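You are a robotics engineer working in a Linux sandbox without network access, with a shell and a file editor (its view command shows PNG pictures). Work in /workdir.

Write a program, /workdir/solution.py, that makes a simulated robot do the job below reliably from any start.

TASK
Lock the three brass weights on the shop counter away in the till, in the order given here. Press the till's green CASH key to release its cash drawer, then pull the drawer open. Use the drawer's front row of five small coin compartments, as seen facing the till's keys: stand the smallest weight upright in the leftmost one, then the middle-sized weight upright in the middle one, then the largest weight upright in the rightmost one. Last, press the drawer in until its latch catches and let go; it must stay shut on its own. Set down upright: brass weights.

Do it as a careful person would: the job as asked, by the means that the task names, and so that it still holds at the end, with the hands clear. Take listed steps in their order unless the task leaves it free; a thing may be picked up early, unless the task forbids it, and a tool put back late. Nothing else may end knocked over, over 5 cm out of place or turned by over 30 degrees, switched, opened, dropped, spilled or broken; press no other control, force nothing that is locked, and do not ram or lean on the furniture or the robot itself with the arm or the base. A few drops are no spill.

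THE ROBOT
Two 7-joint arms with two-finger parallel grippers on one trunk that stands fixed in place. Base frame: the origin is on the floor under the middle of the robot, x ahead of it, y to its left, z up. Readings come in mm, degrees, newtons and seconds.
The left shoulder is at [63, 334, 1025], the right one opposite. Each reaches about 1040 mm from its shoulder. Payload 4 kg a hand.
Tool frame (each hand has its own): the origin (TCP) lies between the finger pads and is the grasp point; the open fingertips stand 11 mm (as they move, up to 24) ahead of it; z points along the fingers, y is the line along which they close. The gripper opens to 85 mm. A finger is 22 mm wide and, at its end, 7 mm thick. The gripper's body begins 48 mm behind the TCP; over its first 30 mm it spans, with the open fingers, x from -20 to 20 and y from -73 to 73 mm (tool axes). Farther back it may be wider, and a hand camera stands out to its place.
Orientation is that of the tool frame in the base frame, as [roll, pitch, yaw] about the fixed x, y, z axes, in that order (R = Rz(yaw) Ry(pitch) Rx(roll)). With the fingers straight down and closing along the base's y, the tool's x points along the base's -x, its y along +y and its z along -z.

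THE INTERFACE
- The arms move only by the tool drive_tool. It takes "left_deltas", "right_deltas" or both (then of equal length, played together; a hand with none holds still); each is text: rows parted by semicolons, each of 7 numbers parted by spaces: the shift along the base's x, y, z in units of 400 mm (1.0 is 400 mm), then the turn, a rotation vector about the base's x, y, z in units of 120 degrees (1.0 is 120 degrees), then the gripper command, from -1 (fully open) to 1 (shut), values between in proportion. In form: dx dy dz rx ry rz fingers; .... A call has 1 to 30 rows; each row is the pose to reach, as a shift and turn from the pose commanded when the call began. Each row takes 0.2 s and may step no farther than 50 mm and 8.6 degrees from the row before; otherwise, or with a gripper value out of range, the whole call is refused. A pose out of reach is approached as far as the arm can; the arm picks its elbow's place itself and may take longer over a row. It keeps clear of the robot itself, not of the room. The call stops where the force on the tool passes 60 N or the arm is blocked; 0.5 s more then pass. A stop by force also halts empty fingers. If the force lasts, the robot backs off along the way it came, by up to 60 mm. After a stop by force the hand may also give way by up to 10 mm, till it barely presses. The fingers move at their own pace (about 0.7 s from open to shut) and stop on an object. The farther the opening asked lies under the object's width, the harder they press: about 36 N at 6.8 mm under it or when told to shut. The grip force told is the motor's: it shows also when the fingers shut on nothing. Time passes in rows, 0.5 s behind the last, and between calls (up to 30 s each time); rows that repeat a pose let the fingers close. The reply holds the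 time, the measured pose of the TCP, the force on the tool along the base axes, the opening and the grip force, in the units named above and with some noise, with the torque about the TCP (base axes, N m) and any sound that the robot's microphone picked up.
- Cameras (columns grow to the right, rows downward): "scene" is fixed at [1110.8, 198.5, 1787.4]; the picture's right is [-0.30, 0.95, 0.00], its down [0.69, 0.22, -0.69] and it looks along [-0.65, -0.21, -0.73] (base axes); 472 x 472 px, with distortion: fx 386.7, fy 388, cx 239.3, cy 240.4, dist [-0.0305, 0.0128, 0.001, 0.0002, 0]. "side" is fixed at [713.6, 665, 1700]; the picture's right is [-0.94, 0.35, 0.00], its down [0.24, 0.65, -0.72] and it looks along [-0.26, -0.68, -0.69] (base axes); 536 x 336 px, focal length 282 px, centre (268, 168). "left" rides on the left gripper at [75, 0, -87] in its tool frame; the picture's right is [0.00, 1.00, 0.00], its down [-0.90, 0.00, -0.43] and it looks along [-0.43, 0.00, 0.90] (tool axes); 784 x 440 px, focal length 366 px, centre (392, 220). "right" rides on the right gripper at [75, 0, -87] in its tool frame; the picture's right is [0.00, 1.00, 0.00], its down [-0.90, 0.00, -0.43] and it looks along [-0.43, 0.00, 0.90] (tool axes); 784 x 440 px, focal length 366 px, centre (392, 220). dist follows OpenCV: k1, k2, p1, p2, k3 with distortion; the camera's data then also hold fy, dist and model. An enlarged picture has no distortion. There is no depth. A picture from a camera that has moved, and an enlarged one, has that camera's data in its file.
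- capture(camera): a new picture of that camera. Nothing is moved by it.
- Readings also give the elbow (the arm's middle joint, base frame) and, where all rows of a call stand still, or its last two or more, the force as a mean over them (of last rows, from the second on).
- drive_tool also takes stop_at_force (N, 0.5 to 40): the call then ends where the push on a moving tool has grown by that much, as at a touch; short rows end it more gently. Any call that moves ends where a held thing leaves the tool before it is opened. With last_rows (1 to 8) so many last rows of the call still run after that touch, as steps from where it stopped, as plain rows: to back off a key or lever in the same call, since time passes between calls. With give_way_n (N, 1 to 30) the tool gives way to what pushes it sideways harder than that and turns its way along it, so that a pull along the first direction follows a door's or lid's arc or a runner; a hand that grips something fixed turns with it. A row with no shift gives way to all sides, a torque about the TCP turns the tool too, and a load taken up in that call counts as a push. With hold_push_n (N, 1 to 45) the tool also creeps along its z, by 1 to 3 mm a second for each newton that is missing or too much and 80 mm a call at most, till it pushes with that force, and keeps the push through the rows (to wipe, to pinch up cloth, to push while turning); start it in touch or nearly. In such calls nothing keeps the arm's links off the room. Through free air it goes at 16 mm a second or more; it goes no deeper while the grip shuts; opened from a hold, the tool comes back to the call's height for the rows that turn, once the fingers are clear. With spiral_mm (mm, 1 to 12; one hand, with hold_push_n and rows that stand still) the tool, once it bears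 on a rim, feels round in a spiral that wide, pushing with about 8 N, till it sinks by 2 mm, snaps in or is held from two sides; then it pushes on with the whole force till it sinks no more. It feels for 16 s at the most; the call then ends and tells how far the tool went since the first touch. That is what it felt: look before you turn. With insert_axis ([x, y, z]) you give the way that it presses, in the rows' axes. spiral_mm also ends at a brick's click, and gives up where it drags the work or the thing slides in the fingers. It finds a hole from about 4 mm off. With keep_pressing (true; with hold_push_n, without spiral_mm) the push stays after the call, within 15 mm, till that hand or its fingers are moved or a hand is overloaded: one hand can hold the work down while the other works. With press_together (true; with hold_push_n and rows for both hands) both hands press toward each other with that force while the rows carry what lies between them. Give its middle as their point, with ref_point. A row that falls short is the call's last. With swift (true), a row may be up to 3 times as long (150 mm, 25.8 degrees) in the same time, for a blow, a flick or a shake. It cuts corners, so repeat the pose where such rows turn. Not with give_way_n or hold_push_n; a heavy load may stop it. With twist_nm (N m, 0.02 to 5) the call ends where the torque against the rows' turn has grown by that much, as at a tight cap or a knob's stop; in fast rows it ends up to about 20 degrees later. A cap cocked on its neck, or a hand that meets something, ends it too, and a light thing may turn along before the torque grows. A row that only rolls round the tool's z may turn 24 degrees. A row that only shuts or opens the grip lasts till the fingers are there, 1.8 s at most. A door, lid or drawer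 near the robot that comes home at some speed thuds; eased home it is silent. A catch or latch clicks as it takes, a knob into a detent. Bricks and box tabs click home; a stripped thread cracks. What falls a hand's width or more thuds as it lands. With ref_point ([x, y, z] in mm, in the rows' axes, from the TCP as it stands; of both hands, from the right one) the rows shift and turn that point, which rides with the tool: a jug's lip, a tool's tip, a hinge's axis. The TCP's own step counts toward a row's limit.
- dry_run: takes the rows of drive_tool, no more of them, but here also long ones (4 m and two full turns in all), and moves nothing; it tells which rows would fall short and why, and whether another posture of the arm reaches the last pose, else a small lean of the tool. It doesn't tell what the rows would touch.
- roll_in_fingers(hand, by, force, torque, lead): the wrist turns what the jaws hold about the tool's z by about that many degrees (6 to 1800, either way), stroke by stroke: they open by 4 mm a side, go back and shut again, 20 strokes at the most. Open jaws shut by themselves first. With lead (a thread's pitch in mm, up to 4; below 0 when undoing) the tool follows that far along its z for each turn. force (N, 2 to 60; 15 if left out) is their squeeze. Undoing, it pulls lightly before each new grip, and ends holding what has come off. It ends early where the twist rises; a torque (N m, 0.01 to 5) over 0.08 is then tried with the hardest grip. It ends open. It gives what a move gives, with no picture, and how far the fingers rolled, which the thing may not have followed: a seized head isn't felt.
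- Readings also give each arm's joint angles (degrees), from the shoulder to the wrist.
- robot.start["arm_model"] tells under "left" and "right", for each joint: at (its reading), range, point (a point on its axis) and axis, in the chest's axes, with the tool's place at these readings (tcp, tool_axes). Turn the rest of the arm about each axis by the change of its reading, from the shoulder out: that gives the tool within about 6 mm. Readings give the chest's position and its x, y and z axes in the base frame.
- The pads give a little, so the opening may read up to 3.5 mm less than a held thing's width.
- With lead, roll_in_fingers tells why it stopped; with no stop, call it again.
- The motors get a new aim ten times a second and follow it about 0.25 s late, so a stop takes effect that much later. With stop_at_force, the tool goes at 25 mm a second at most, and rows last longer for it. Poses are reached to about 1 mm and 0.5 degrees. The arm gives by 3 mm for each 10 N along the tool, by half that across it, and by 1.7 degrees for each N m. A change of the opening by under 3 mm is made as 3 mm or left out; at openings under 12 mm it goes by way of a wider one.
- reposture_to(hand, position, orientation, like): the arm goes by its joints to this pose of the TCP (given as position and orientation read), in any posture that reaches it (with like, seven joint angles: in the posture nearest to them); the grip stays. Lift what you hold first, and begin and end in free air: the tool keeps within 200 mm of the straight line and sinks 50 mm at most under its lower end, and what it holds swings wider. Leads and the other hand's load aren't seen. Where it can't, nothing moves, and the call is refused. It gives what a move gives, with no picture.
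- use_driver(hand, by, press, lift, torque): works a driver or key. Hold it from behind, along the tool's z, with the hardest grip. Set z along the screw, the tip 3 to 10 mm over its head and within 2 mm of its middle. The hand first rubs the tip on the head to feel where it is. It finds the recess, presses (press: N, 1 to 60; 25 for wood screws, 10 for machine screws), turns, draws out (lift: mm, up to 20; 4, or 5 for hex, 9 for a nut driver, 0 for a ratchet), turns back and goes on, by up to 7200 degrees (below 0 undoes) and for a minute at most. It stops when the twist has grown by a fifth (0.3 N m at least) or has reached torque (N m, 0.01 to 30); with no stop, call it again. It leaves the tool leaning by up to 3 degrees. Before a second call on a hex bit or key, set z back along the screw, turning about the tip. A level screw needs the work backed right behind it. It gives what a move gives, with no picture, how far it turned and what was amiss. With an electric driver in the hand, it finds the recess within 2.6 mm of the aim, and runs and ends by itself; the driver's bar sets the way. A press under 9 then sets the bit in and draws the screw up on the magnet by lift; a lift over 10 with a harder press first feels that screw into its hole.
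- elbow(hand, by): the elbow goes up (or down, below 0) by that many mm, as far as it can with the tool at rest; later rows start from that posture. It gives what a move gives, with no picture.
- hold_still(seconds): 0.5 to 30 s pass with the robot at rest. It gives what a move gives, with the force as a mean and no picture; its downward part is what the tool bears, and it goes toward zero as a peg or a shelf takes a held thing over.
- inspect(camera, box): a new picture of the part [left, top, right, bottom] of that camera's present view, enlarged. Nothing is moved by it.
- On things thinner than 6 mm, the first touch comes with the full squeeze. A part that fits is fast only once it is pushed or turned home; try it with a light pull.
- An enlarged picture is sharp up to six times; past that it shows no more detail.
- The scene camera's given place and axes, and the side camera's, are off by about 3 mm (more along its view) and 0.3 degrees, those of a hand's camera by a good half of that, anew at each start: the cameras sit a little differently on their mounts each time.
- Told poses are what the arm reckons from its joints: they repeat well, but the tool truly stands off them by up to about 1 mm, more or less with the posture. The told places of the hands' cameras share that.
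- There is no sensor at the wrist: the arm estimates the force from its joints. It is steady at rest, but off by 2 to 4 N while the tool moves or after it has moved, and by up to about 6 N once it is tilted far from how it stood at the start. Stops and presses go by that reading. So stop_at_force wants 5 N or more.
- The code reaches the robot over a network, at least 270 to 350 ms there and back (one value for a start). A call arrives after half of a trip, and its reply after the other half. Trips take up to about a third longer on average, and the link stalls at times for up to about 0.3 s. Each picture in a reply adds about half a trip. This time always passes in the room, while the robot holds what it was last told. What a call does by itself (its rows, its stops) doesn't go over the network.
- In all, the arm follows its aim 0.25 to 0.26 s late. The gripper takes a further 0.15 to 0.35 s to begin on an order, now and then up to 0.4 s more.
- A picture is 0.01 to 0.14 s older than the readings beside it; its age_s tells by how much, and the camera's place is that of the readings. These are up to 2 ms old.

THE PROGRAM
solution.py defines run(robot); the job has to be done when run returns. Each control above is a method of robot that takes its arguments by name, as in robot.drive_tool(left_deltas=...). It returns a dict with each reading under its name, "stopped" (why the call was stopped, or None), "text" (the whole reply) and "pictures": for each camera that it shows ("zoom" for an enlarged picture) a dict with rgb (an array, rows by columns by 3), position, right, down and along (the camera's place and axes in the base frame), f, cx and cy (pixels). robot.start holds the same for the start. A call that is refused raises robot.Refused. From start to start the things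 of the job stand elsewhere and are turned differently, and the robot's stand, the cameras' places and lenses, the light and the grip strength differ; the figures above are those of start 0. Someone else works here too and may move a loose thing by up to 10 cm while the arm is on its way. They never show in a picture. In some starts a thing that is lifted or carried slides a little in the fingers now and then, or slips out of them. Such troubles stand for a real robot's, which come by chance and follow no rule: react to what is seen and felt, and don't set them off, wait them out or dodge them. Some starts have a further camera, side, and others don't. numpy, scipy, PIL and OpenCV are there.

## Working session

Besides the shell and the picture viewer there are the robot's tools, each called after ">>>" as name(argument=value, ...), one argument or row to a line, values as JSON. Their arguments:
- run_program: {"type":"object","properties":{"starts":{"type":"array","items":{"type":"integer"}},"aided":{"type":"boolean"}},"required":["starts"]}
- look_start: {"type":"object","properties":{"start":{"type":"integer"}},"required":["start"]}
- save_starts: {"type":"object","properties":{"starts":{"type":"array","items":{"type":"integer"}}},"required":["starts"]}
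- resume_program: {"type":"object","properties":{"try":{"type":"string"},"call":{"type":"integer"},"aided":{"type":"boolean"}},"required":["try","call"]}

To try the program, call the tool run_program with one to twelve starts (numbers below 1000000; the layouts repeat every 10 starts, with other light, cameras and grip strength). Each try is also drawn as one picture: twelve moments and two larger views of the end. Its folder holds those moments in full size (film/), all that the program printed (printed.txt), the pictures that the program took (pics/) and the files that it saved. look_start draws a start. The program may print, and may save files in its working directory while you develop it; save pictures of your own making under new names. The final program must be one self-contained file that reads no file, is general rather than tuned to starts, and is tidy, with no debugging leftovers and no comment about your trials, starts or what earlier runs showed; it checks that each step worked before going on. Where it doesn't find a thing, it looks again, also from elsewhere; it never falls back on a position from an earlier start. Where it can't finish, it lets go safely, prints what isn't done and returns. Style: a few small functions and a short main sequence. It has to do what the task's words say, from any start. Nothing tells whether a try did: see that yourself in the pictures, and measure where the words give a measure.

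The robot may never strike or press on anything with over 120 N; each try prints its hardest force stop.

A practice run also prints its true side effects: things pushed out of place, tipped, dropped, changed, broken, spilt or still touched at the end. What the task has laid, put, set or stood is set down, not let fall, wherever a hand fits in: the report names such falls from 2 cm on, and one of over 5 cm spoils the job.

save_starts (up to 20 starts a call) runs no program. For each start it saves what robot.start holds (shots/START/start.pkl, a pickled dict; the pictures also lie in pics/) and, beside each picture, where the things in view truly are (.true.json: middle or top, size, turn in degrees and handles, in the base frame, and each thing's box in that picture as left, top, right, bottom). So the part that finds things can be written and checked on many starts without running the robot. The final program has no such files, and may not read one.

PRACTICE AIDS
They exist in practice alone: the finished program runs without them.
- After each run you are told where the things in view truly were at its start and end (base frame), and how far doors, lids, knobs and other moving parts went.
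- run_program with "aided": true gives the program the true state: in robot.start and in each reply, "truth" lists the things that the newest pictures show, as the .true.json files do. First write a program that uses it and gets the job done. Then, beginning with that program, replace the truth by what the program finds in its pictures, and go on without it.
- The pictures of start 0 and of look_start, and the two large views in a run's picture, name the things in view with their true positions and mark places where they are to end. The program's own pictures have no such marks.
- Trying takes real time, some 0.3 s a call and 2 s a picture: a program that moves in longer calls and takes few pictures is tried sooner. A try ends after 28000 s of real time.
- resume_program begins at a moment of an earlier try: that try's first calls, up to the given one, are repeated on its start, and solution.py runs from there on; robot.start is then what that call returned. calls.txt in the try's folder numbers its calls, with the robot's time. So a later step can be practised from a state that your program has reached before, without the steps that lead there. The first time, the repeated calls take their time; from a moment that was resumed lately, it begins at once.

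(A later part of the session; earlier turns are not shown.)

View /workdir/my/a.png

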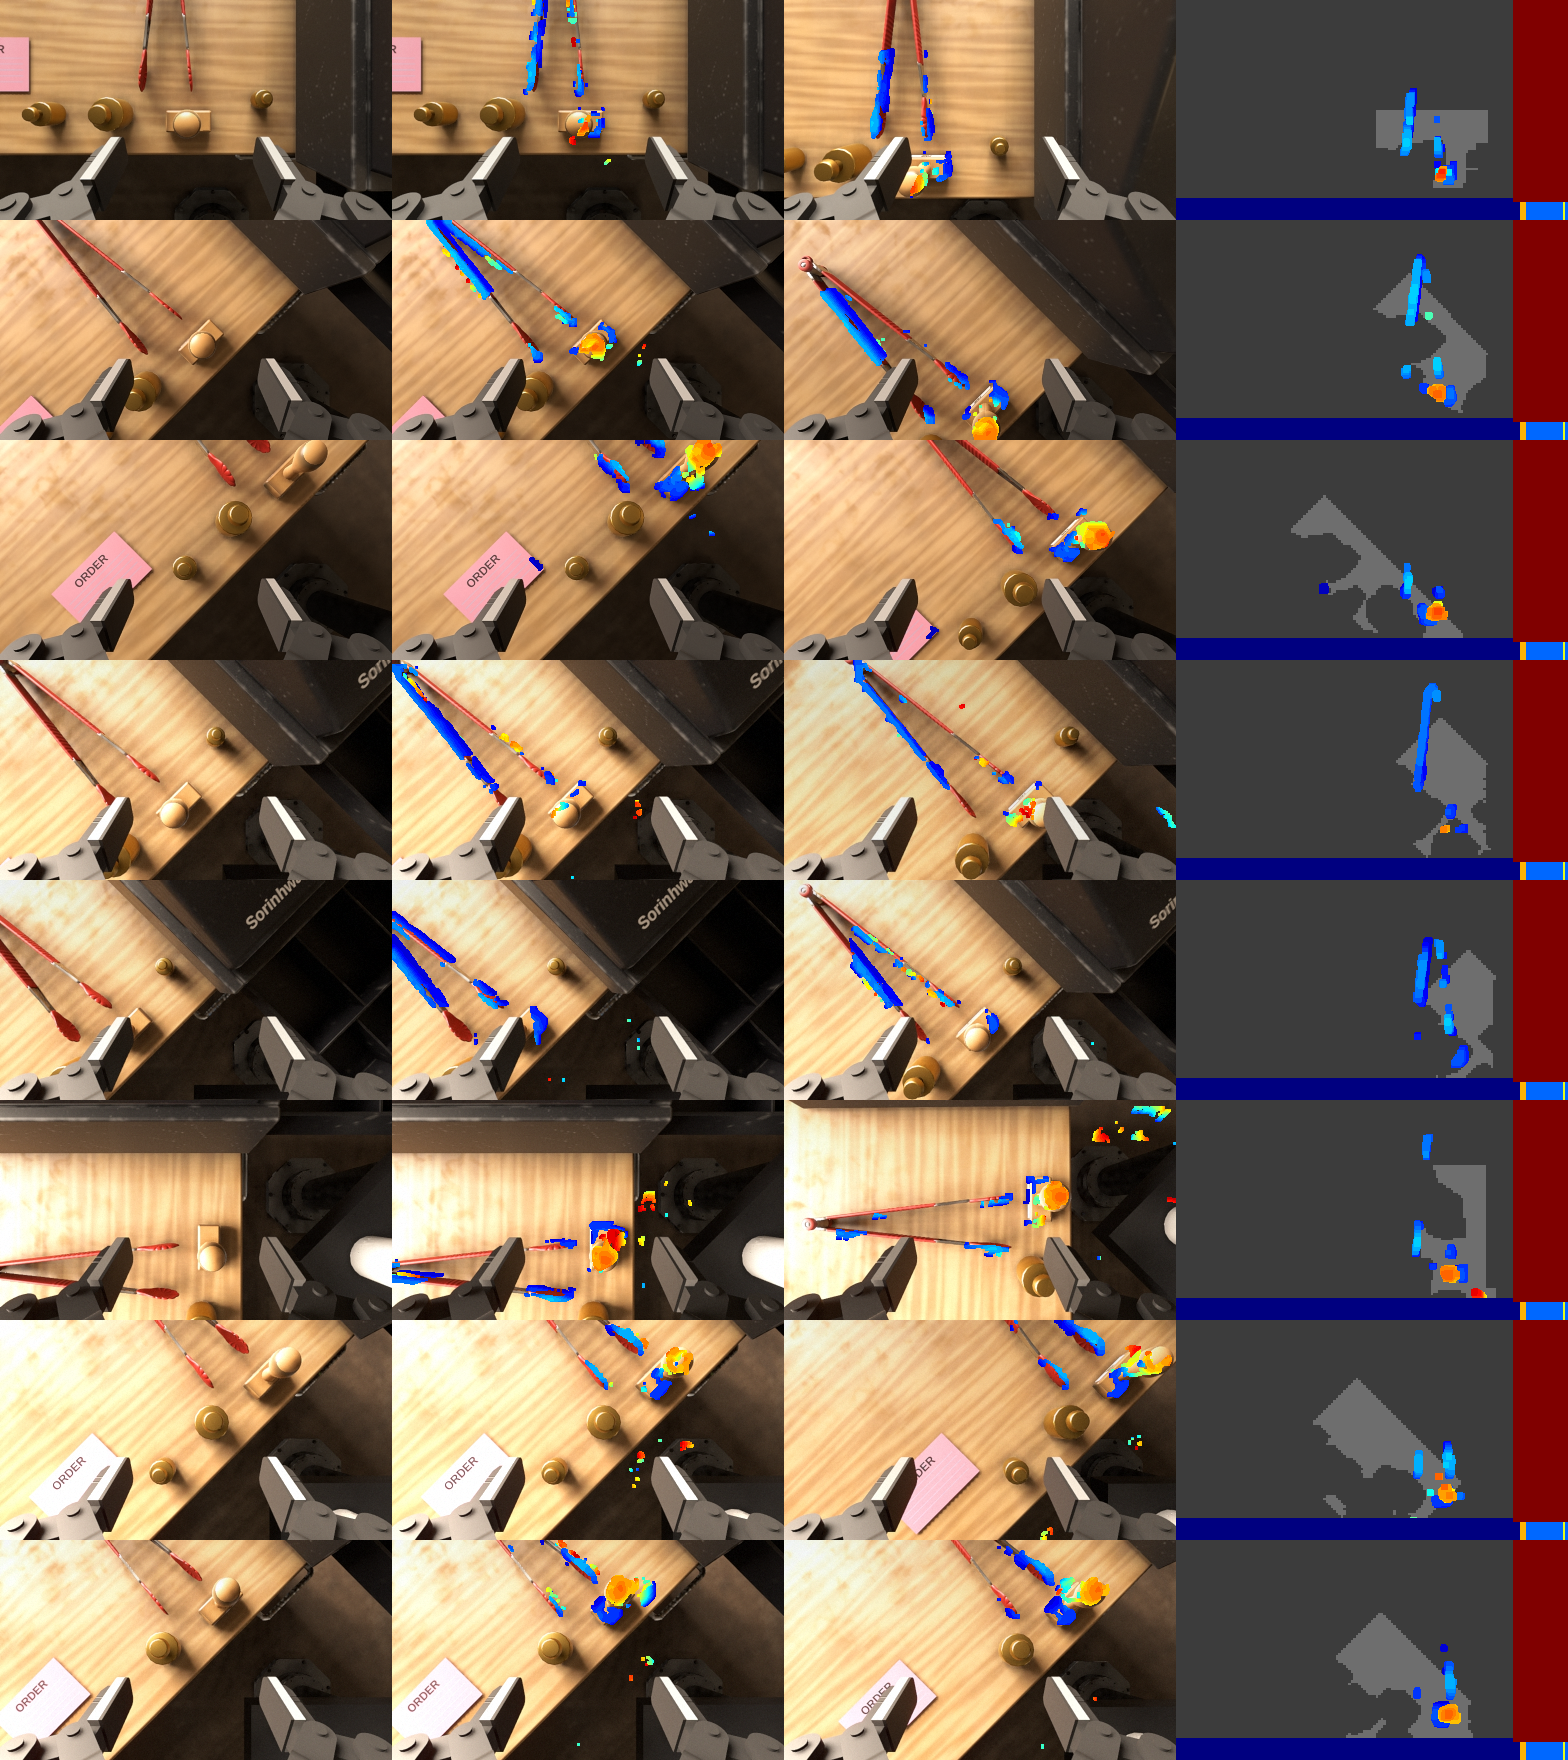

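```bash
cd /workdir && ls && cat build.sh && wc -l src/*.py && cat src/head.py src/dev.py src/geometry.py src/ground.py
```

```text
build.sh
devlib.py
fake.py
geo.py
lib.py
mont.py
my
pics
runs
short.py
shots
solution.py
src
start0
summ.py
t_col.py
t_e.py
t_map.py
t_stat.py
t_till.py
t_w.py
#!/bin/bash
cd /workdir/src && cat head.py dev.py geometry.py ground.py arms.py see_till.py see_weights.py looking.py drawer.py carry.py ${1:-main}.py > ../solution.py
  151 src/aided.py
  209 src/arms.py
  236 src/carry.py
   28 src/dev.py
  104 src/drawer.py
   62 src/geometry.py
  100 src/ground.py
   45 src/head.py
  114 src/looking.py
   13 src/main.py
  247 src/motion.py
  108 src/see_till.py
  233 src/see_weights.py
 1650 total
"""Lock three brass weights away in the till: open its drawer, stand them in their compartments, shut it."""
import itertools
from dataclasses import dataclass

import cv2
import numpy as np
from scipy import ndimage, sparse, spatial
from scipy.spatial.transform import Rotation

# The till's measures (mm). Its frame lies on the counter under the middle of the pull's front
# edge, with x into the till, y to the left of someone facing the keys, and z up.
# A box is given by its ranges in x, y and z.
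CASH_KEY = np.array([121.0, -119.0, 155.5])
KEY_SLOPE, KEY_PITCH = 17.5, 24.0
KEYPAD_MIDDLE = np.array([155.3, -47.0, 166.3])
PULL_GRIP_Z = 60.0
PANEL_X, PANEL_TOP = 31.0, 86.0
SLOT_X, SLOT_PITCH, SLOT_FLOOR = 85.0, 62.5, 23.0
BAY_X, BAY_PITCH = 190.0, 77.5
DRAWER_OUT = 220.0
COUNTER = [(45, 700), (-260, 1500), (-900, 0)]
TILL_BODY = [[(37, 440), (-179, 179), (0, 102)], [(260, 430), (-167, 167), (0, 230)], [(330, 430), (-167, 0), (0, 370)],
             *[[(x, 430), (-167, 167), (0, 138 + 0.35 * (x - 57))] for x in range(57, 260, 25)]]
DRAWER = [[(26, 400), (-165, 165), (0, SLOT_FLOOR)], [(0, 26), (-80, 80), (0, 72)],
          [(26, 36), (-170, 170), (0, PANEL_TOP)], [(36, 41), (-165, 165), (0, 70)],
          [(36, 400), (155, 165), (0, 70)], [(36, 400), (-165, -155), (0, 70)],
          [(128.5, 131.5), (-155, 155), (0, 66)],
          *[[(41, 129), (k * SLOT_PITCH - 1.3, k * SLOT_PITCH + 1.3), (0, 60)] for k in (-1.5, -0.5, 0.5, 1.5)],
          *[[(131, 400), (k * BAY_PITCH - 1.3, k * BAY_PITCH + 1.3), (0, 60)] for k in (-1, 0, 1)]]

# The robot's post, head and platform, in the base frame.
TRUNK = [[(-110, -40), (-35, 35), (0, 1450)], [(-140, 110), (-130, 130), (1430, 1650)],
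         [(-130, 180), (-470, 470), (0, 740)]]

# The weights in the order of the job: name, diameter, and coin compartment counted from the left.
WEIGHTS = [("small", 25.1, 0), ("middle", 31.6, 2), ("large", 42.9, 4)]
# A weight's body, neck and knob: from, to and radius, as shares of its diameter.
WEIGHT_SHAPE = [(0.0, 0.955, 0.49), (0.955, 1.2, 0.17), (1.2, 1.375, 0.275)]
WEIGHT_LENGTH, WEIGHT_MIDDLE = 1.375, 0.55

FREE_AIR = 230.0  # height over the counter from which an arm may swing round
RELEASE = 7.0  # by how much the fingers open to let go
KEYPAD_MATCH = 0.6  # the least correlation that counts as the keypad


import os, time
TRUTH = {}
def log(*a):
    np.set_printoptions(precision=1, suppress=True, linewidth=250)
    with open('log.txt', 'a') as f: print(*a, file=f)
def log_drive(arm, n):
    r = arm.reading
    log('  drive', arm.hand, n, arm.position, 'gap', arm.gap, 'F', r[arm.hand + '_contact_force'], r['time'],
        [l[:110] for l in r['text'].split('\n') if l.strip() and not l.startswith(('left_', 'right_', 'chest', 'time')) and 'joints allow' not in l])
def log_picture(r, arm):
    for t in r.get('truth', []): TRUTH[t['name']] = t
    names = sorted(f for f in os.listdir('pics') if f.endswith('png')) if os.path.isdir('pics') else []
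    log('PIC', names[-1] if names else None, arm.gap, arm.mount.round(2).tolist(),
        [(t['name'][:6], t['centre'], t.get('tilt'), t.get('yaw'), t.get('now')) for t in r.get('truth', []) if 'brass' in t['name'] or 'cash drawer' in t['name']])
    return r
def log_look(rig, spot):
    out = []
    for w in rig.weights:
        t = TRUTH.get(w.name + ' brass weight')
        if w.seen:
            out.append(f"{w.name} at {rig.till.local(w.middle)} lean {np.degrees(np.arccos(w.axis[2])):.0f}" + (f" ERR {w.middle + w.axis * w.size * .1375 - t['centre']} true {t['tilt']}" if t else ''))
    log('LOOK', rig.till.local(spot), 'out', round(rig.till.out, 1), TRUTH.get('till cash drawer', {}).get('now'), *out)
    cv2.imwrite(f"map_{len([f for f in os.listdir('.') if f.startswith('map_')]):02d}.png", np.clip(np.maximum(rig.ground.things, rig.ground.fixed) * 2 + 20 + 20 * rig.ground.known, 0, 255).astype('u1')[::-2, ::-2])
def log_plan(rig, w, grasp, gap, pick, put):
    R = turn('z', rig.till.heading).T
    d = lambda p: (rig.till.local(p[0]), 'tilt', round(np.degrees(np.arccos(min(1, -p[1][2, 2])))), 'x', R @ p[1][:, 0], 'z', R @ p[1][:, 2])
    log('PLAN', w.name, 'cost', round(grasp.cost, 1), 'w', round(grasp.width), 'gap', round(gap), 'pick', *d(pick), 'put', *d(put))

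# ---------------------------------------------------------------- geometry

UP = np.array([0.0, 0.0, 1.0])


class Unfinished(Exception):
    """A step could not be done."""


class OutOfReach(Unfinished):
    """No arm can make a move."""


def turn(axis, degrees):
    return Rotation.from_euler(axis, degrees, degrees=True).as_matrix()


def aim(heading, tilt, roll):
    """Axes with z pointing down, swung by tilt toward the heading, then rolled about z."""
    return turn("z", heading) @ turn("y", -tilt) @ np.diag([1.0, -1.0, -1.0]) @ turn("z", roll)


def tip_length(gap):
    """How far the fingertips stand ahead of the TCP at this opening."""
    return np.sqrt(57.15 ** 2 - (gap / 2 - 5.5) ** 2) - 32.7


def box_distance(points, box):
    low, high = np.array(box, float).T
    outside = np.maximum(low - points, points - high)
    return np.linalg.norm(np.maximum(outside, 0), axis=-1) + np.minimum(outside.max(-1), 0)


class Till:
    """The till's frame, and how far its drawer is out."""

    def __init__(self, origin, heading):
        self.origin, self.heading = np.array(origin, float), heading
        self.out = 0.0

    def world(self, points):
        return np.asarray(points, float) @ turn("z", self.heading).T + self.origin

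    def local(self, points):
        return (np.asarray(points, float) - self.origin) @ turn("z", self.heading)

    def aim(self, heading, tilt, roll):
        return aim(self.heading + heading, tilt, roll)

    def slot(self, index):
        """Middle of a coin compartment's floor, counted from the left."""
        return self.world([SLOT_X - self.out, SLOT_PITCH * (2 - index), SLOT_FLOOR])

    def in_drawer(self, point):
        x, y, _ = self.local(point)
        return PANEL_X - self.out < x < PANEL_X + 10 and abs(y) < 165

    def distance(self, points):
        """Distance to the till with its drawer and to the counter."""
        drawer = [(26 - self.out, 40), (-168, 168), (0, PANEL_TOP)]
        local = self.local(points)
        return np.min([box_distance(local, box) for box in [COUNTER, drawer] + TILL_BODY], axis=0)

# ---------------------------------------------------------------- what stands around

def frame_along(axis):
    """Axes whose z is the given direction and whose y is level."""
    return turn("z", np.degrees(np.arctan2(axis[1], axis[0]))) @ turn("y", np.degrees(np.arccos(np.clip(axis[2], -1, 1))))


@dataclass(eq=False)
class Weight:
    name: str
    size: float
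    slot: int
    middle: np.ndarray = None
    axis: np.ndarray = None
    seen: bool = False
    set_down: bool = False
    tries: int = 0

    def surface(self):
        """Points on it, from its middle, in its own axes."""
        around = np.exp(2j * np.pi * np.arange(20) / 20)
        rings = [np.c_[share * radius * around.real, share * radius * around.imag, np.full(20, height - WEIGHT_MIDDLE)]
                 for low, high, radius in WEIGHT_SHAPE for height in np.linspace(low, high, int(8 * (high - low)) + 2)
                 for share in ((0.5, 1) if height in (low, high) else (1,))]
        return self.size * np.concatenate(rings)

    def points(self):
        return self.middle + self.surface() @ frame_along(self.axis).T


def hand_points(gap, length):
    """Points on the fingers (open to gap, length ahead of the TCP), body, wrist and camera, in tool axes."""
    points = []
    for back in [0, 6, 15, 25] + list(range(35, 72, 3)):
        thick = np.interp(back, [0, 35, 39, 44, 49, 56, 64, 72], [7.5, 8, 10, 19, 26, 28.5, 31, 34])
        wide = np.interp(back, [35, 44, 70], [11, 14, 20])
        for across, side, share in itertools.product(np.linspace(-1, 1, 5), (-1, 1), (1,) if back else (0, 1)):
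            points.append([across * wide, side * (gap / 2 + share * thick), length - back])
    points += [[x, y * (gap / 2 + 34), -z] for x in (-20, 20) for y in np.linspace(-1, 1, 9) for z in (48, 78)]
    for angle, back in itertools.product(np.radians(range(0, 360, 20)), (80, 110, 150, 200, 260)):
        points.append([44 * np.cos(angle), 44 * np.sin(angle), -back])
    points += [[x, y, z] for x in (50, 75, 96) for y in (-25, 0, 25) for z in (-70, -105)]
    return np.array(points)


class Ground:
    """Heights of the counter, the till and the things about, on a millimetre grid in the till's frame."""

    CORNER, SHAPE, VOID = np.array([-330, -330]), (900, 1400), -300.0
    MARGINS = (1, 3, 6, 10)

    def __init__(self, till):
        self.till, self.things = till, np.full(self.SHAPE, self.VOID, np.float32)
        self.known = np.zeros(self.SHAPE, bool)
        self.update([])

    def cells(self, points):
        index = np.round(self.till.local(points)[..., :2]).astype(int) - self.CORNER
        return tuple(np.moveaxis(np.clip(index, 0, np.array(self.SHAPE) - 1), -1, 0))

    def places(self, step):
        """Every so manyth place of the grid, at the counter's height."""
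        x, y = np.mgrid[0:self.SHAPE[0]:step, 0:self.SHAPE[1]:step] + self.CORNER[:, None, None]
        return self.till.world(np.stack([x, y, 0 * x], -1))

    def stamp(self, points, spread):
        """A layer that holds the highest of the points at each place."""
        layer = np.full(self.SHAPE, self.VOID, np.float32)
        np.maximum.at(layer, self.cells(points), points[:, 2] - self.till.origin[2])
        return widen(layer, spread)

    def update(self, weights):
        """Build the layers anew, for the drawer's place and with these weights standing about."""
        self.fixed = np.full(self.SHAPE, self.VOID, np.float32)
        for box in [COUNTER, *TILL_BODY, *(np.array(DRAWER) - [[self.till.out], [0], [0]])]:
            low, high = np.maximum(np.round(np.array(box)[:2].T - self.CORNER).astype(int), 0)
            part = self.fixed[low[0]:high[0] + 1, low[1]:high[1] + 1]
            np.maximum(part, box[2][1], out=part)
        self.widened_till = widen(self.fixed, 4)
        self.top = np.max([self.fixed, self.things] + [self.stamp(w.points(), 2) for w in weights if w.seen], axis=0)
        self.widened = {margin: widen(self.top, margin) for margin in self.MARGINS}

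    def height(self, points, layer):
        """How far the points are above a layer."""
        return points[..., 2] - self.till.origin[2] - layer[self.cells(points)]

    def room(self, positions, rotations, gap, length):
        """The widest of the margins that the hand keeps at each of these poses; 0 where it collides."""
        tool = hand_points(gap, length)
        points = positions[:, None] + tool @ rotations.mT
        cells, heights = self.cells(points), points[..., 2] - self.till.origin[2]
        room = np.zeros(len(positions))
        for margin, layer in self.widened.items():
            room[(heights - layer[cells] > np.minimum(margin + 0.5, 1.5 + (length - tool[:, 2]) / 5)).all(1)] = margin
        return room


def widen(layer, margin):
    return cv2.dilate(layer, np.ones((2 * margin + 1, 2 * margin + 1), np.uint8))
```

```bash
cd /workdir && cat src/arms.py src/see_till.py
```

```text
# ---------------------------------------------------------------- arms

class Arm:
    """One arm: its readings, its kinematics and its moves. A pose is (position, rotation) of the tool."""

    def __init__(self, robot, hand):
        self.robot, self.hand, self.reading = robot, hand, robot.start
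        self.side, self.grip, self.mount = 1 if hand == "left" else -1, -1.0, np.zeros(3)
        model = robot.start["arm_model"][hand]
        chest, chest_axes = robot.start["chest position"], np.array(robot.start["chest axes"])
        self.zero, (self.low, self.high) = np.array(model["at"]), np.array(model["range"]).T
        self.points, self.axes = model["point"] @ chest_axes + chest, model["axis"] @ chest_axes
        self.tcp, self.tool = model["tcp"] @ chest_axes + chest, (model["tool_axes"] @ chest_axes).T
        camera = robot.start["pictures"][hand]
        self.eye = (camera["position"] - self.position) @ self.rotation
        self.eye_axes = self.rotation.T @ np.c_[-camera["down"], camera["right"], camera["along"]]

    position = property(lambda self: np.array(self.reading[self.hand + "_position"], float))
    rotation = property(lambda self: turn("xyz", self.reading[self.hand + "_orientation"]))
    joints = property(lambda self: np.array(self.reading[self.hand + "_joint angles"], float))
    gap = property(lambda self: self.reading[self.hand + "_finger_gap"])

    def forward(self, joints):
        """Tool places, tool axes, joint points and joint axes for many postures."""
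        rotation, shift = np.tile(np.eye(3), (len(joints), 1, 1)), np.zeros((len(joints), 3))
        points, axes = [], []
        for point, axis, angles in zip(self.points, self.axes, (joints - self.zero).T):
            points.append(rotation @ point + shift)
            axes.append(rotation @ axis)
            rotation = rotation @ Rotation.from_rotvec(np.outer(angles, axis), degrees=True).as_matrix()
            shift = points[-1] - rotation @ point
        return rotation @ self.tcp + shift, rotation @ self.tool, np.stack(points, 1), np.stack(axes, 1)

    def inverse(self, joints, positions, rotations, steps, relax=0.0):
        """Postures for the poses, found from the given ones, and by how many mm they miss."""
        for _ in range(steps):
            tcp, tool, points, axes = self.forward(joints)
            error = np.c_[(positions - tcp) / 300, Rotation.from_matrix(rotations @ tool.mT).as_rotvec()]
            jacobian = np.concatenate([np.cross(axes, tcp[:, None] - points) / 300, axes], 2).mT
            solver = jacobian.mT @ np.linalg.inv(jacobian @ jacobian.mT + 1e-3 * np.eye(6))
            off_middle = (2 * joints - self.low - self.high) / (self.high - self.low)
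            centring = -relax * (off_middle ** 5 + off_middle * [0, 0, 2, 0, 0, 0, 0])
            step = centring + np.einsum("nij,nj->ni", solver, error - np.einsum("nij,nj->ni", jacobian, centring))
            step /= np.maximum(1, np.abs(step).max(1, keepdims=True) / 0.3)
            joints = np.clip(joints + np.degrees(step), self.low, self.high)
        return joints, 300 * np.linalg.norm(error, axis=1)

    def reaches(self, positions, rotations):
        """A quick test: is the wrist within the arm's length from the shoulder?"""
        wrists = positions - np.linalg.norm(self.tcp - self.points[5]) * rotations[..., 2]
        length = np.linalg.norm(np.diff(self.points[1:6:2], axis=0), axis=1).sum()
        return np.linalg.norm(wrists - self.points[1], axis=-1) < length - 5

    def clearance(self, joints, till):
        """Room between the forearm or the hand and the robot's trunk, and between the arm and the till."""
        tcp, tool, points, _ = self.forward(joints)
        elbow, wrist = points[:, 3], points[:, 5]
        links = [elbow + share * (wrist - elbow) for share in np.linspace(0, 1, 5)]
        balls = np.stack(links + [tcp - back * tool[:, :, 2] for back in (230, 130, 40)] + [tcp + tool @ self.eye], 1)
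        trunk = TRUNK + [[(10, 110), (-self.side * 330 - 50, -self.side * 330 + 50), (0, 1450)]]
        room = np.min([box_distance(balls, box) for box in trunk], axis=0)
        if till:
            room[:, :6] = np.minimum(room[:, :6], till.distance(balls[:, :6]))
        return (room - 50).min(1)

    def rate(self, positions, rotations, till):
        """For each path of poses: how comfortably the arm follows it, and from which posture."""
        seeds = [[0, 30, 0, 80, 0, bend, roll] for bend in (60, -60) for roll in (-110, 0, 110)]
        joints, count = np.tile(seeds + [self.joints], (len(positions), 1, 1)), len(seeds) + 1
        wrists = positions[:, 0] - 310 * rotations[:, 0, :, 2] - self.points[1]
        joints[:, :-1, 0] = np.degrees(np.arctan2(wrists[:, 1:2], wrists[:, :1])) * np.sign(self.axes[0, 2])
        positions, rotations = np.repeat(positions, count, 0), np.repeat(rotations, count, 0)
        first = joints = self.inverse(joints.reshape(-1, 7), positions[:, 0], rotations[:, 0], 30, relax=0.2)[0]
        comfort = np.full(len(joints), 25.0)
        for k in range(positions.shape[1]):
            joints, miss = self.inverse(joints, positions[:, k], rotations[:, k], 12)
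            first = first if k else joints
            margin = np.minimum(joints - self.low, self.high - joints).min(1)
            elbow_up = self.forward(joints)[2][:, 3, 2] > self.points[1, 2] + 80
            comfort = np.min([comfort, margin, self.clearance(joints, till)], axis=0)
            comfort[(miss > 2) | ~elbow_up] = -np.inf
        sweep = [self.clearance(self.joints + share * (first - self.joints), till) for share in np.linspace(0.1, 0.9, 9)]
        merit = comfort - np.abs(first - self.joints).max(1) / 40 - np.maximum(0, 60 - np.min(sweep, axis=0)) / 3
        merit = np.where(comfort > 4, merit, -np.inf).reshape(-1, count)
        return merit.max(1), first.reshape(-1, count, 7)[np.arange(len(merit)), merit.argmax(1)]

    def repose(self, pose, joints):
        """Go by the joints to a pose in free air. Tells whether the arm got there."""
        orientation = Rotation.from_matrix(pose[1]).as_euler("xyz", degrees=True)
        try:
            self.reading = self.robot.reposture_to(hand=self.hand, position=pose[0].tolist(),
                                                   orientation=orientation.tolist(), like=joints.tolist())
        except self.robot.Refused as e:
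            log('refused', e)
            return False
        log('  repose', self.hand, self.position, self.joints, joints, self.reading['stopped'], self.reading['time'])
        return np.linalg.norm(self.position - pose[0]) < 8

    def drive(self, shifts, spins, **options):
        """Play rows of shifts (mm) and rotation vectors (degrees). Tells whether they were stopped."""
        rows = np.c_[np.array(shifts) / 400, np.array(spins) / 120, np.full(len(shifts), self.grip)]
        text = "; ".join(" ".join(f"{value:.5f}" for value in row) for row in rows)
        self.reading = self.robot.drive_tool(**{self.hand + "_deltas": text}, **options)
        log_drive(self, len(rows))
        return bool(self.reading["stopped"])

    def follow(self, shifts, turns, **options):
        """Play any number of shifts and turns from the commanded pose; the first of them is none."""
        for begin in range(0, len(shifts) - 1, 30):
            rows = slice(begin + 1, begin + 31)
            if self.drive(shifts[rows] - shifts[begin], (turns[rows] * turns[begin].inv()).as_rotvec(degrees=True), **options):
                return True
        return False

    def shift(self, shift, spin=(0, 0, 0), step=30.0, **options):
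        """A straight move from the commanded pose, eased in and out. Tells whether it was stopped."""
        count = max(np.linalg.norm(shift) / step, np.linalg.norm(spin) / 5.0, 1)
        shares = np.linspace(0, 1, int(np.ceil(count)) + 2)
        shares = shares if "stop_at_force" in options else (1 - np.cos(np.pi * shares)) / 2
        return self.follow(np.outer(shares, shift), Rotation.from_rotvec(np.outer(shares, spin), degrees=True), **options)

    def approach(self, position, rotation=None, **options):
        """A straight move to a pose. Tells whether it was stopped."""
        rotation = self.rotation if rotation is None else rotation
        spin = Rotation.from_matrix(rotation @ self.rotation.T).as_rotvec(degrees=True)
        return self.shift(position - self.position, spin, **options)

    def move(self, position, rotation=None, **options):
        """A straight move that has to arrive."""
        self.approach(position, rotation, **options)
        if np.linalg.norm(self.position - position) > 6:
            raise Unfinished(f"the {self.hand} hand did not get to {np.round(position)}")

    def set_gap(self, gap):
        grip, self.grip = self.grip, float(np.clip(1 - 2 * gap / 85, -1, 1))
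        if grip != self.grip:
            self.drive(np.zeros((1, 3)), np.zeros((1, 3)))
            self.drive(np.zeros((2, 3)), np.zeros((2, 3)))

    def heard_click(self):
        return any(line.startswith("heard") and "click" in line for line in self.reading["text"].split("\n"))

    def viewpoint(self, target, camera_axes, distance):
        """The tool pose from which the hand camera looks at the target."""
        rotation = Rotation.from_matrix(camera_axes @ self.eye_axes.T).as_matrix()
        return target - distance * camera_axes[:, 2] - rotation @ self.eye, rotation

    def picture(self):
        return log_picture(self.robot.capture(camera=self.hand), self)["pictures"][self.hand]


class Rig:
    """Both arms, of which one works while the other waits aside, and what is known of the room."""

    def __init__(self, robot):
        self.robot, self.till, self.ground = robot, None, None
        self.arms, self.parked = [Arm(robot, "left"), Arm(robot, "right")], set()
        self.weights = [Weight(*entry) for entry in WEIGHTS]

    def free_air(self, position):
        """A place over this one from which an arm may swing round."""
        local = self.till.local(position)
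        return position if local[2] > FREE_AIR - 10 else self.till.world([local[0] - 60, local[1], FREE_AIR])

    def rise(self, arm):
        if self.till and self.till.local(arm.position)[2] < FREE_AIR - 10:
            lift = max(0, 130 - self.till.local(arm.position)[2])
            if lift > 10:
                arm.shift(lift * UP)
            arm.approach(self.free_air(arm.position))

    def park(self, arm):
        if arm not in self.parked:
            self.rise(arm)
            spot = np.array([200.0, arm.side * 620.0, 1260.0])
            rotations = np.array([aim(arm.side * 60, 10, roll) for roll in range(0, 360, 45)])
            merits, postures = arm.rate(np.tile(spot, (8, 1, 1)), rotations[:, None], self.till)
            if not any(arm.repose((spot, rotations[k]), postures[k]) for k in np.argsort(-merits)[:3]):
                raise Unfinished(f"the {arm.hand} arm could not be moved aside")
            self.parked.add(arm)

    def begin(self, costs, positions, rotations, arms=None):
        """Choose the best of some paths for either arm and bring that arm to its start: (arm, the path's index)."""
        costs, positions, rotations = np.array(costs, float), np.array(positions), np.array(rotations)
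        queues = {arm: [k for k in np.argsort(costs) if arm.reaches(positions[k], rotations[k]).all()] for arm in arms or self.arms}
        for first in range(0, 800, 200):
            ranked = []
            for arm, queue in queues.items():
                if batch := queue[first:first + 200]:
                    merits, postures = arm.rate(positions[batch], rotations[batch], self.till)
                    merits -= costs[batch] + 6 * (arm in self.parked)
                    ranked += [entry + (arm,) for entry in zip(merits, batch, postures) if np.isfinite(entry[0])]
            for merit, k, posture, arm in sorted(ranked, key=lambda entry: -entry[0])[:4]:
                log('chosen', arm.hand, k, round(merit, 1), round(costs[k], 1), len(ranked), [len(q) for q in queues.values()])
                for other in self.arms:
                    self.rise(other) if other is arm else self.park(other)
                self.parked.discard(arm)
                if arm.repose((positions[k, 0], rotations[k, 0]), posture):
                    return arm, k
        raise OutOfReach("no arm reaches there")

    def begin_path(self, options, arms=None):
        """As begin, for options (cost, tool axes, places); gives the arm and the poses after the start."""
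        costs, tools, places = zip(*options)
        places = np.array([[self.free_air(path[0]), *path] for path in places])
        arm, k = self.begin(costs, places, np.repeat(np.array(tools)[:, None], places.shape[1], 1), arms)
        return arm, [(place, tools[k]) for place in places[k, 1:]]

# ---------------------------------------------------------------- finding the till

class View:
    """A picture with its camera."""

    def __init__(self, picture, mount=(0, 0, 0)):
        """The mount is how far the camera truly sits from its given place, in its own axes."""
        self.rgb = np.asarray(picture["rgb"], np.float32)
        self.brightness = np.log(self.rgb[..., 1] + 15)
        self.axes = np.c_[picture["right"], picture["down"], picture["along"]]
        self.position = picture["position"] + self.axes @ mount
        self.focus = np.array([picture["f"], picture.get("fy", picture["f"])])
        self.centre = np.array([picture["cx"], picture["cy"]]) - 0.5
        self.barrel = picture.get("dist", [0])[0]

    def project(self, points):
        local = (points - self.position) @ self.axes
        flat = local[..., :2] / np.maximum(local[..., 2:], 1)
        spread = np.minimum((flat ** 2).sum(-1, keepdims=True), 2)
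        return self.centre + self.focus * flat * (1 + self.barrel * spread)

    def hit(self, pixels, height):
        """Where the rays through these pixels pass a height."""
        flat = (np.asarray(pixels) - self.centre) / self.focus
        flat = flat / (1 + self.barrel * (flat ** 2).sum(-1, keepdims=True))
        rays = flat @ self.axes[:, :2].T + self.axes[:, 2]
        return self.position + rays * (height - self.position[2]) / np.minimum(rays[..., 2:], -1e-3)

    def sample(self, image, points):
        """The image's values at these points of the room; nan outside the picture."""
        pixels = np.moveaxis(self.project(points), -1, 0)[::-1]
        return ndimage.map_coordinates(image, pixels, order=1, cval=np.nan)


def on_keypad(up, left):
    """Till coordinates of places in the plane of the key tops, measured from the CASH key."""
    return CASH_KEY + np.stack(np.broadcast_arrays(up, left, 0.0), -1) @ turn("y", -KEY_SLOPE).T


def keypad_pattern(step):
    """Points on and around the keypad, and a pattern that is bright on the cream keys."""
    up, left = np.mgrid[-24:96.1:step, -24:168.1:step].reshape(2, -1)
    row, column = np.round(up / KEY_PITCH), np.round(left / KEY_PITCH)
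    off_middle = np.maximum(np.abs(up - row * KEY_PITCH), np.abs(left - column * KEY_PITCH))
    is_key = np.isin(row, range(4)) & np.isin(column, (0, 1, 2, 4, 5, 6))
    keep = ~((column == 0) & np.isin(row, (0, 3))) & ~(is_key & (off_middle < 5))
    pattern = (is_key * np.clip((10.5 - off_middle) / 2 + 0.5, 0, 1))[keep]
    trend = np.c_[np.ones(len(up)), up, left, up * left, up ** 2, left ** 2][keep]
    trend = np.linalg.qr(trend)[0]
    pattern -= trend @ (trend.T @ pattern)
    return on_keypad(up, left)[keep], pattern / np.linalg.norm(pattern), trend


def keypad_match(view, poses, pattern):
    """Correlation of the picture with the keypad, for till poses given as (x, y, z, heading)."""
    points, pattern, trend = pattern
    rotations = Rotation.from_euler("z", poses[:, 3:], degrees=True).as_matrix()
    values = view.sample(view.brightness, points @ rotations.mT + poses[:, None, :3])
    values = np.nan_to_num(values, nan=np.median(view.brightness[::9, ::9]))
    values -= values @ trend @ trend.T
    return values @ pattern / (np.linalg.norm(values, axis=1) + 1e-6)


def climb(score, start, steps, rounds=7):
    """Raise a score that takes many candidates at once, by ever finer steps: (score, values)."""
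    best, random = np.array(start, float), np.random.default_rng(0)
    for scale in 0.5 ** np.arange(rounds):
        for _ in range(12):
            ways = np.r_[np.eye(len(best)), np.linalg.qr(random.normal(size=(len(best), len(best))))[0]]
            candidates = best + np.r_[0 * ways[:1], ways, -ways] * steps * scale
            scores = score(candidates)
            best = candidates[scores.argmax()]
            if scores.argmax() == 0:
                break
    return scores.max(), best


def spot_till(view):
    """Search for the keypad beside each green glow that may be the till's display: (match, pose)."""
    red, green, blue = np.moveaxis(view.rgb, 2, 0)
    glow = ndimage.gaussian_filter(np.maximum(0, green - np.maximum(red, blue) - 12), 2)
    labels, count = ndimage.label(ndimage.binary_dilation(glow > 8, iterations=3))
    sums = ndimage.sum(glow, labels, range(1, count + 1))
    display = on_keypad(118.0, 59.5) - 6 * UP
    coarse, fine, found = keypad_pattern(6), keypad_pattern(3), [(0.0, None)]
    for label in np.argsort(-sums)[:4] + 1:
        pixel = ndimage.center_of_mass(glow, labels, label)[::-1]
        seeds = np.array([np.r_[view.hit(pixel, height) - turn("z", heading) @ display, heading]
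                          for height in range(900, 1250, 20) for heading in range(-120, 121, 4)])
        scores = keypad_match(view, seeds, coarse)
        for seed in seeds[np.argsort(-scores)[:4]]:
            found.append(fit_keypad(view, seed, fine))
    return max(found, key=lambda entry: entry[0])


def fit_keypad(view, pose, pattern):
    """Refine a till pose, moving the keypad's middle across and along the line of sight."""
    start = pose[:3] + turn("z", pose[3]) @ KEYPAD_MIDDLE
    sight = (start - view.position) / 200

    def poses(changes):
        rotations = Rotation.from_euler("z", changes[:, 3:] + pose[3], degrees=True)
        places = start + changes[:, :3] * [1, 1, 0] + np.outer(changes[:, 2], sight)
        return np.c_[places - rotations.apply(KEYPAD_MIDDLE), changes[:, 3] + pose[3]]

    match, change = climb(lambda changes: keypad_match(view, poses(changes), pattern), np.zeros(4), [4, 4, 4, 2])
    return match, poses(change[None])[0]
```

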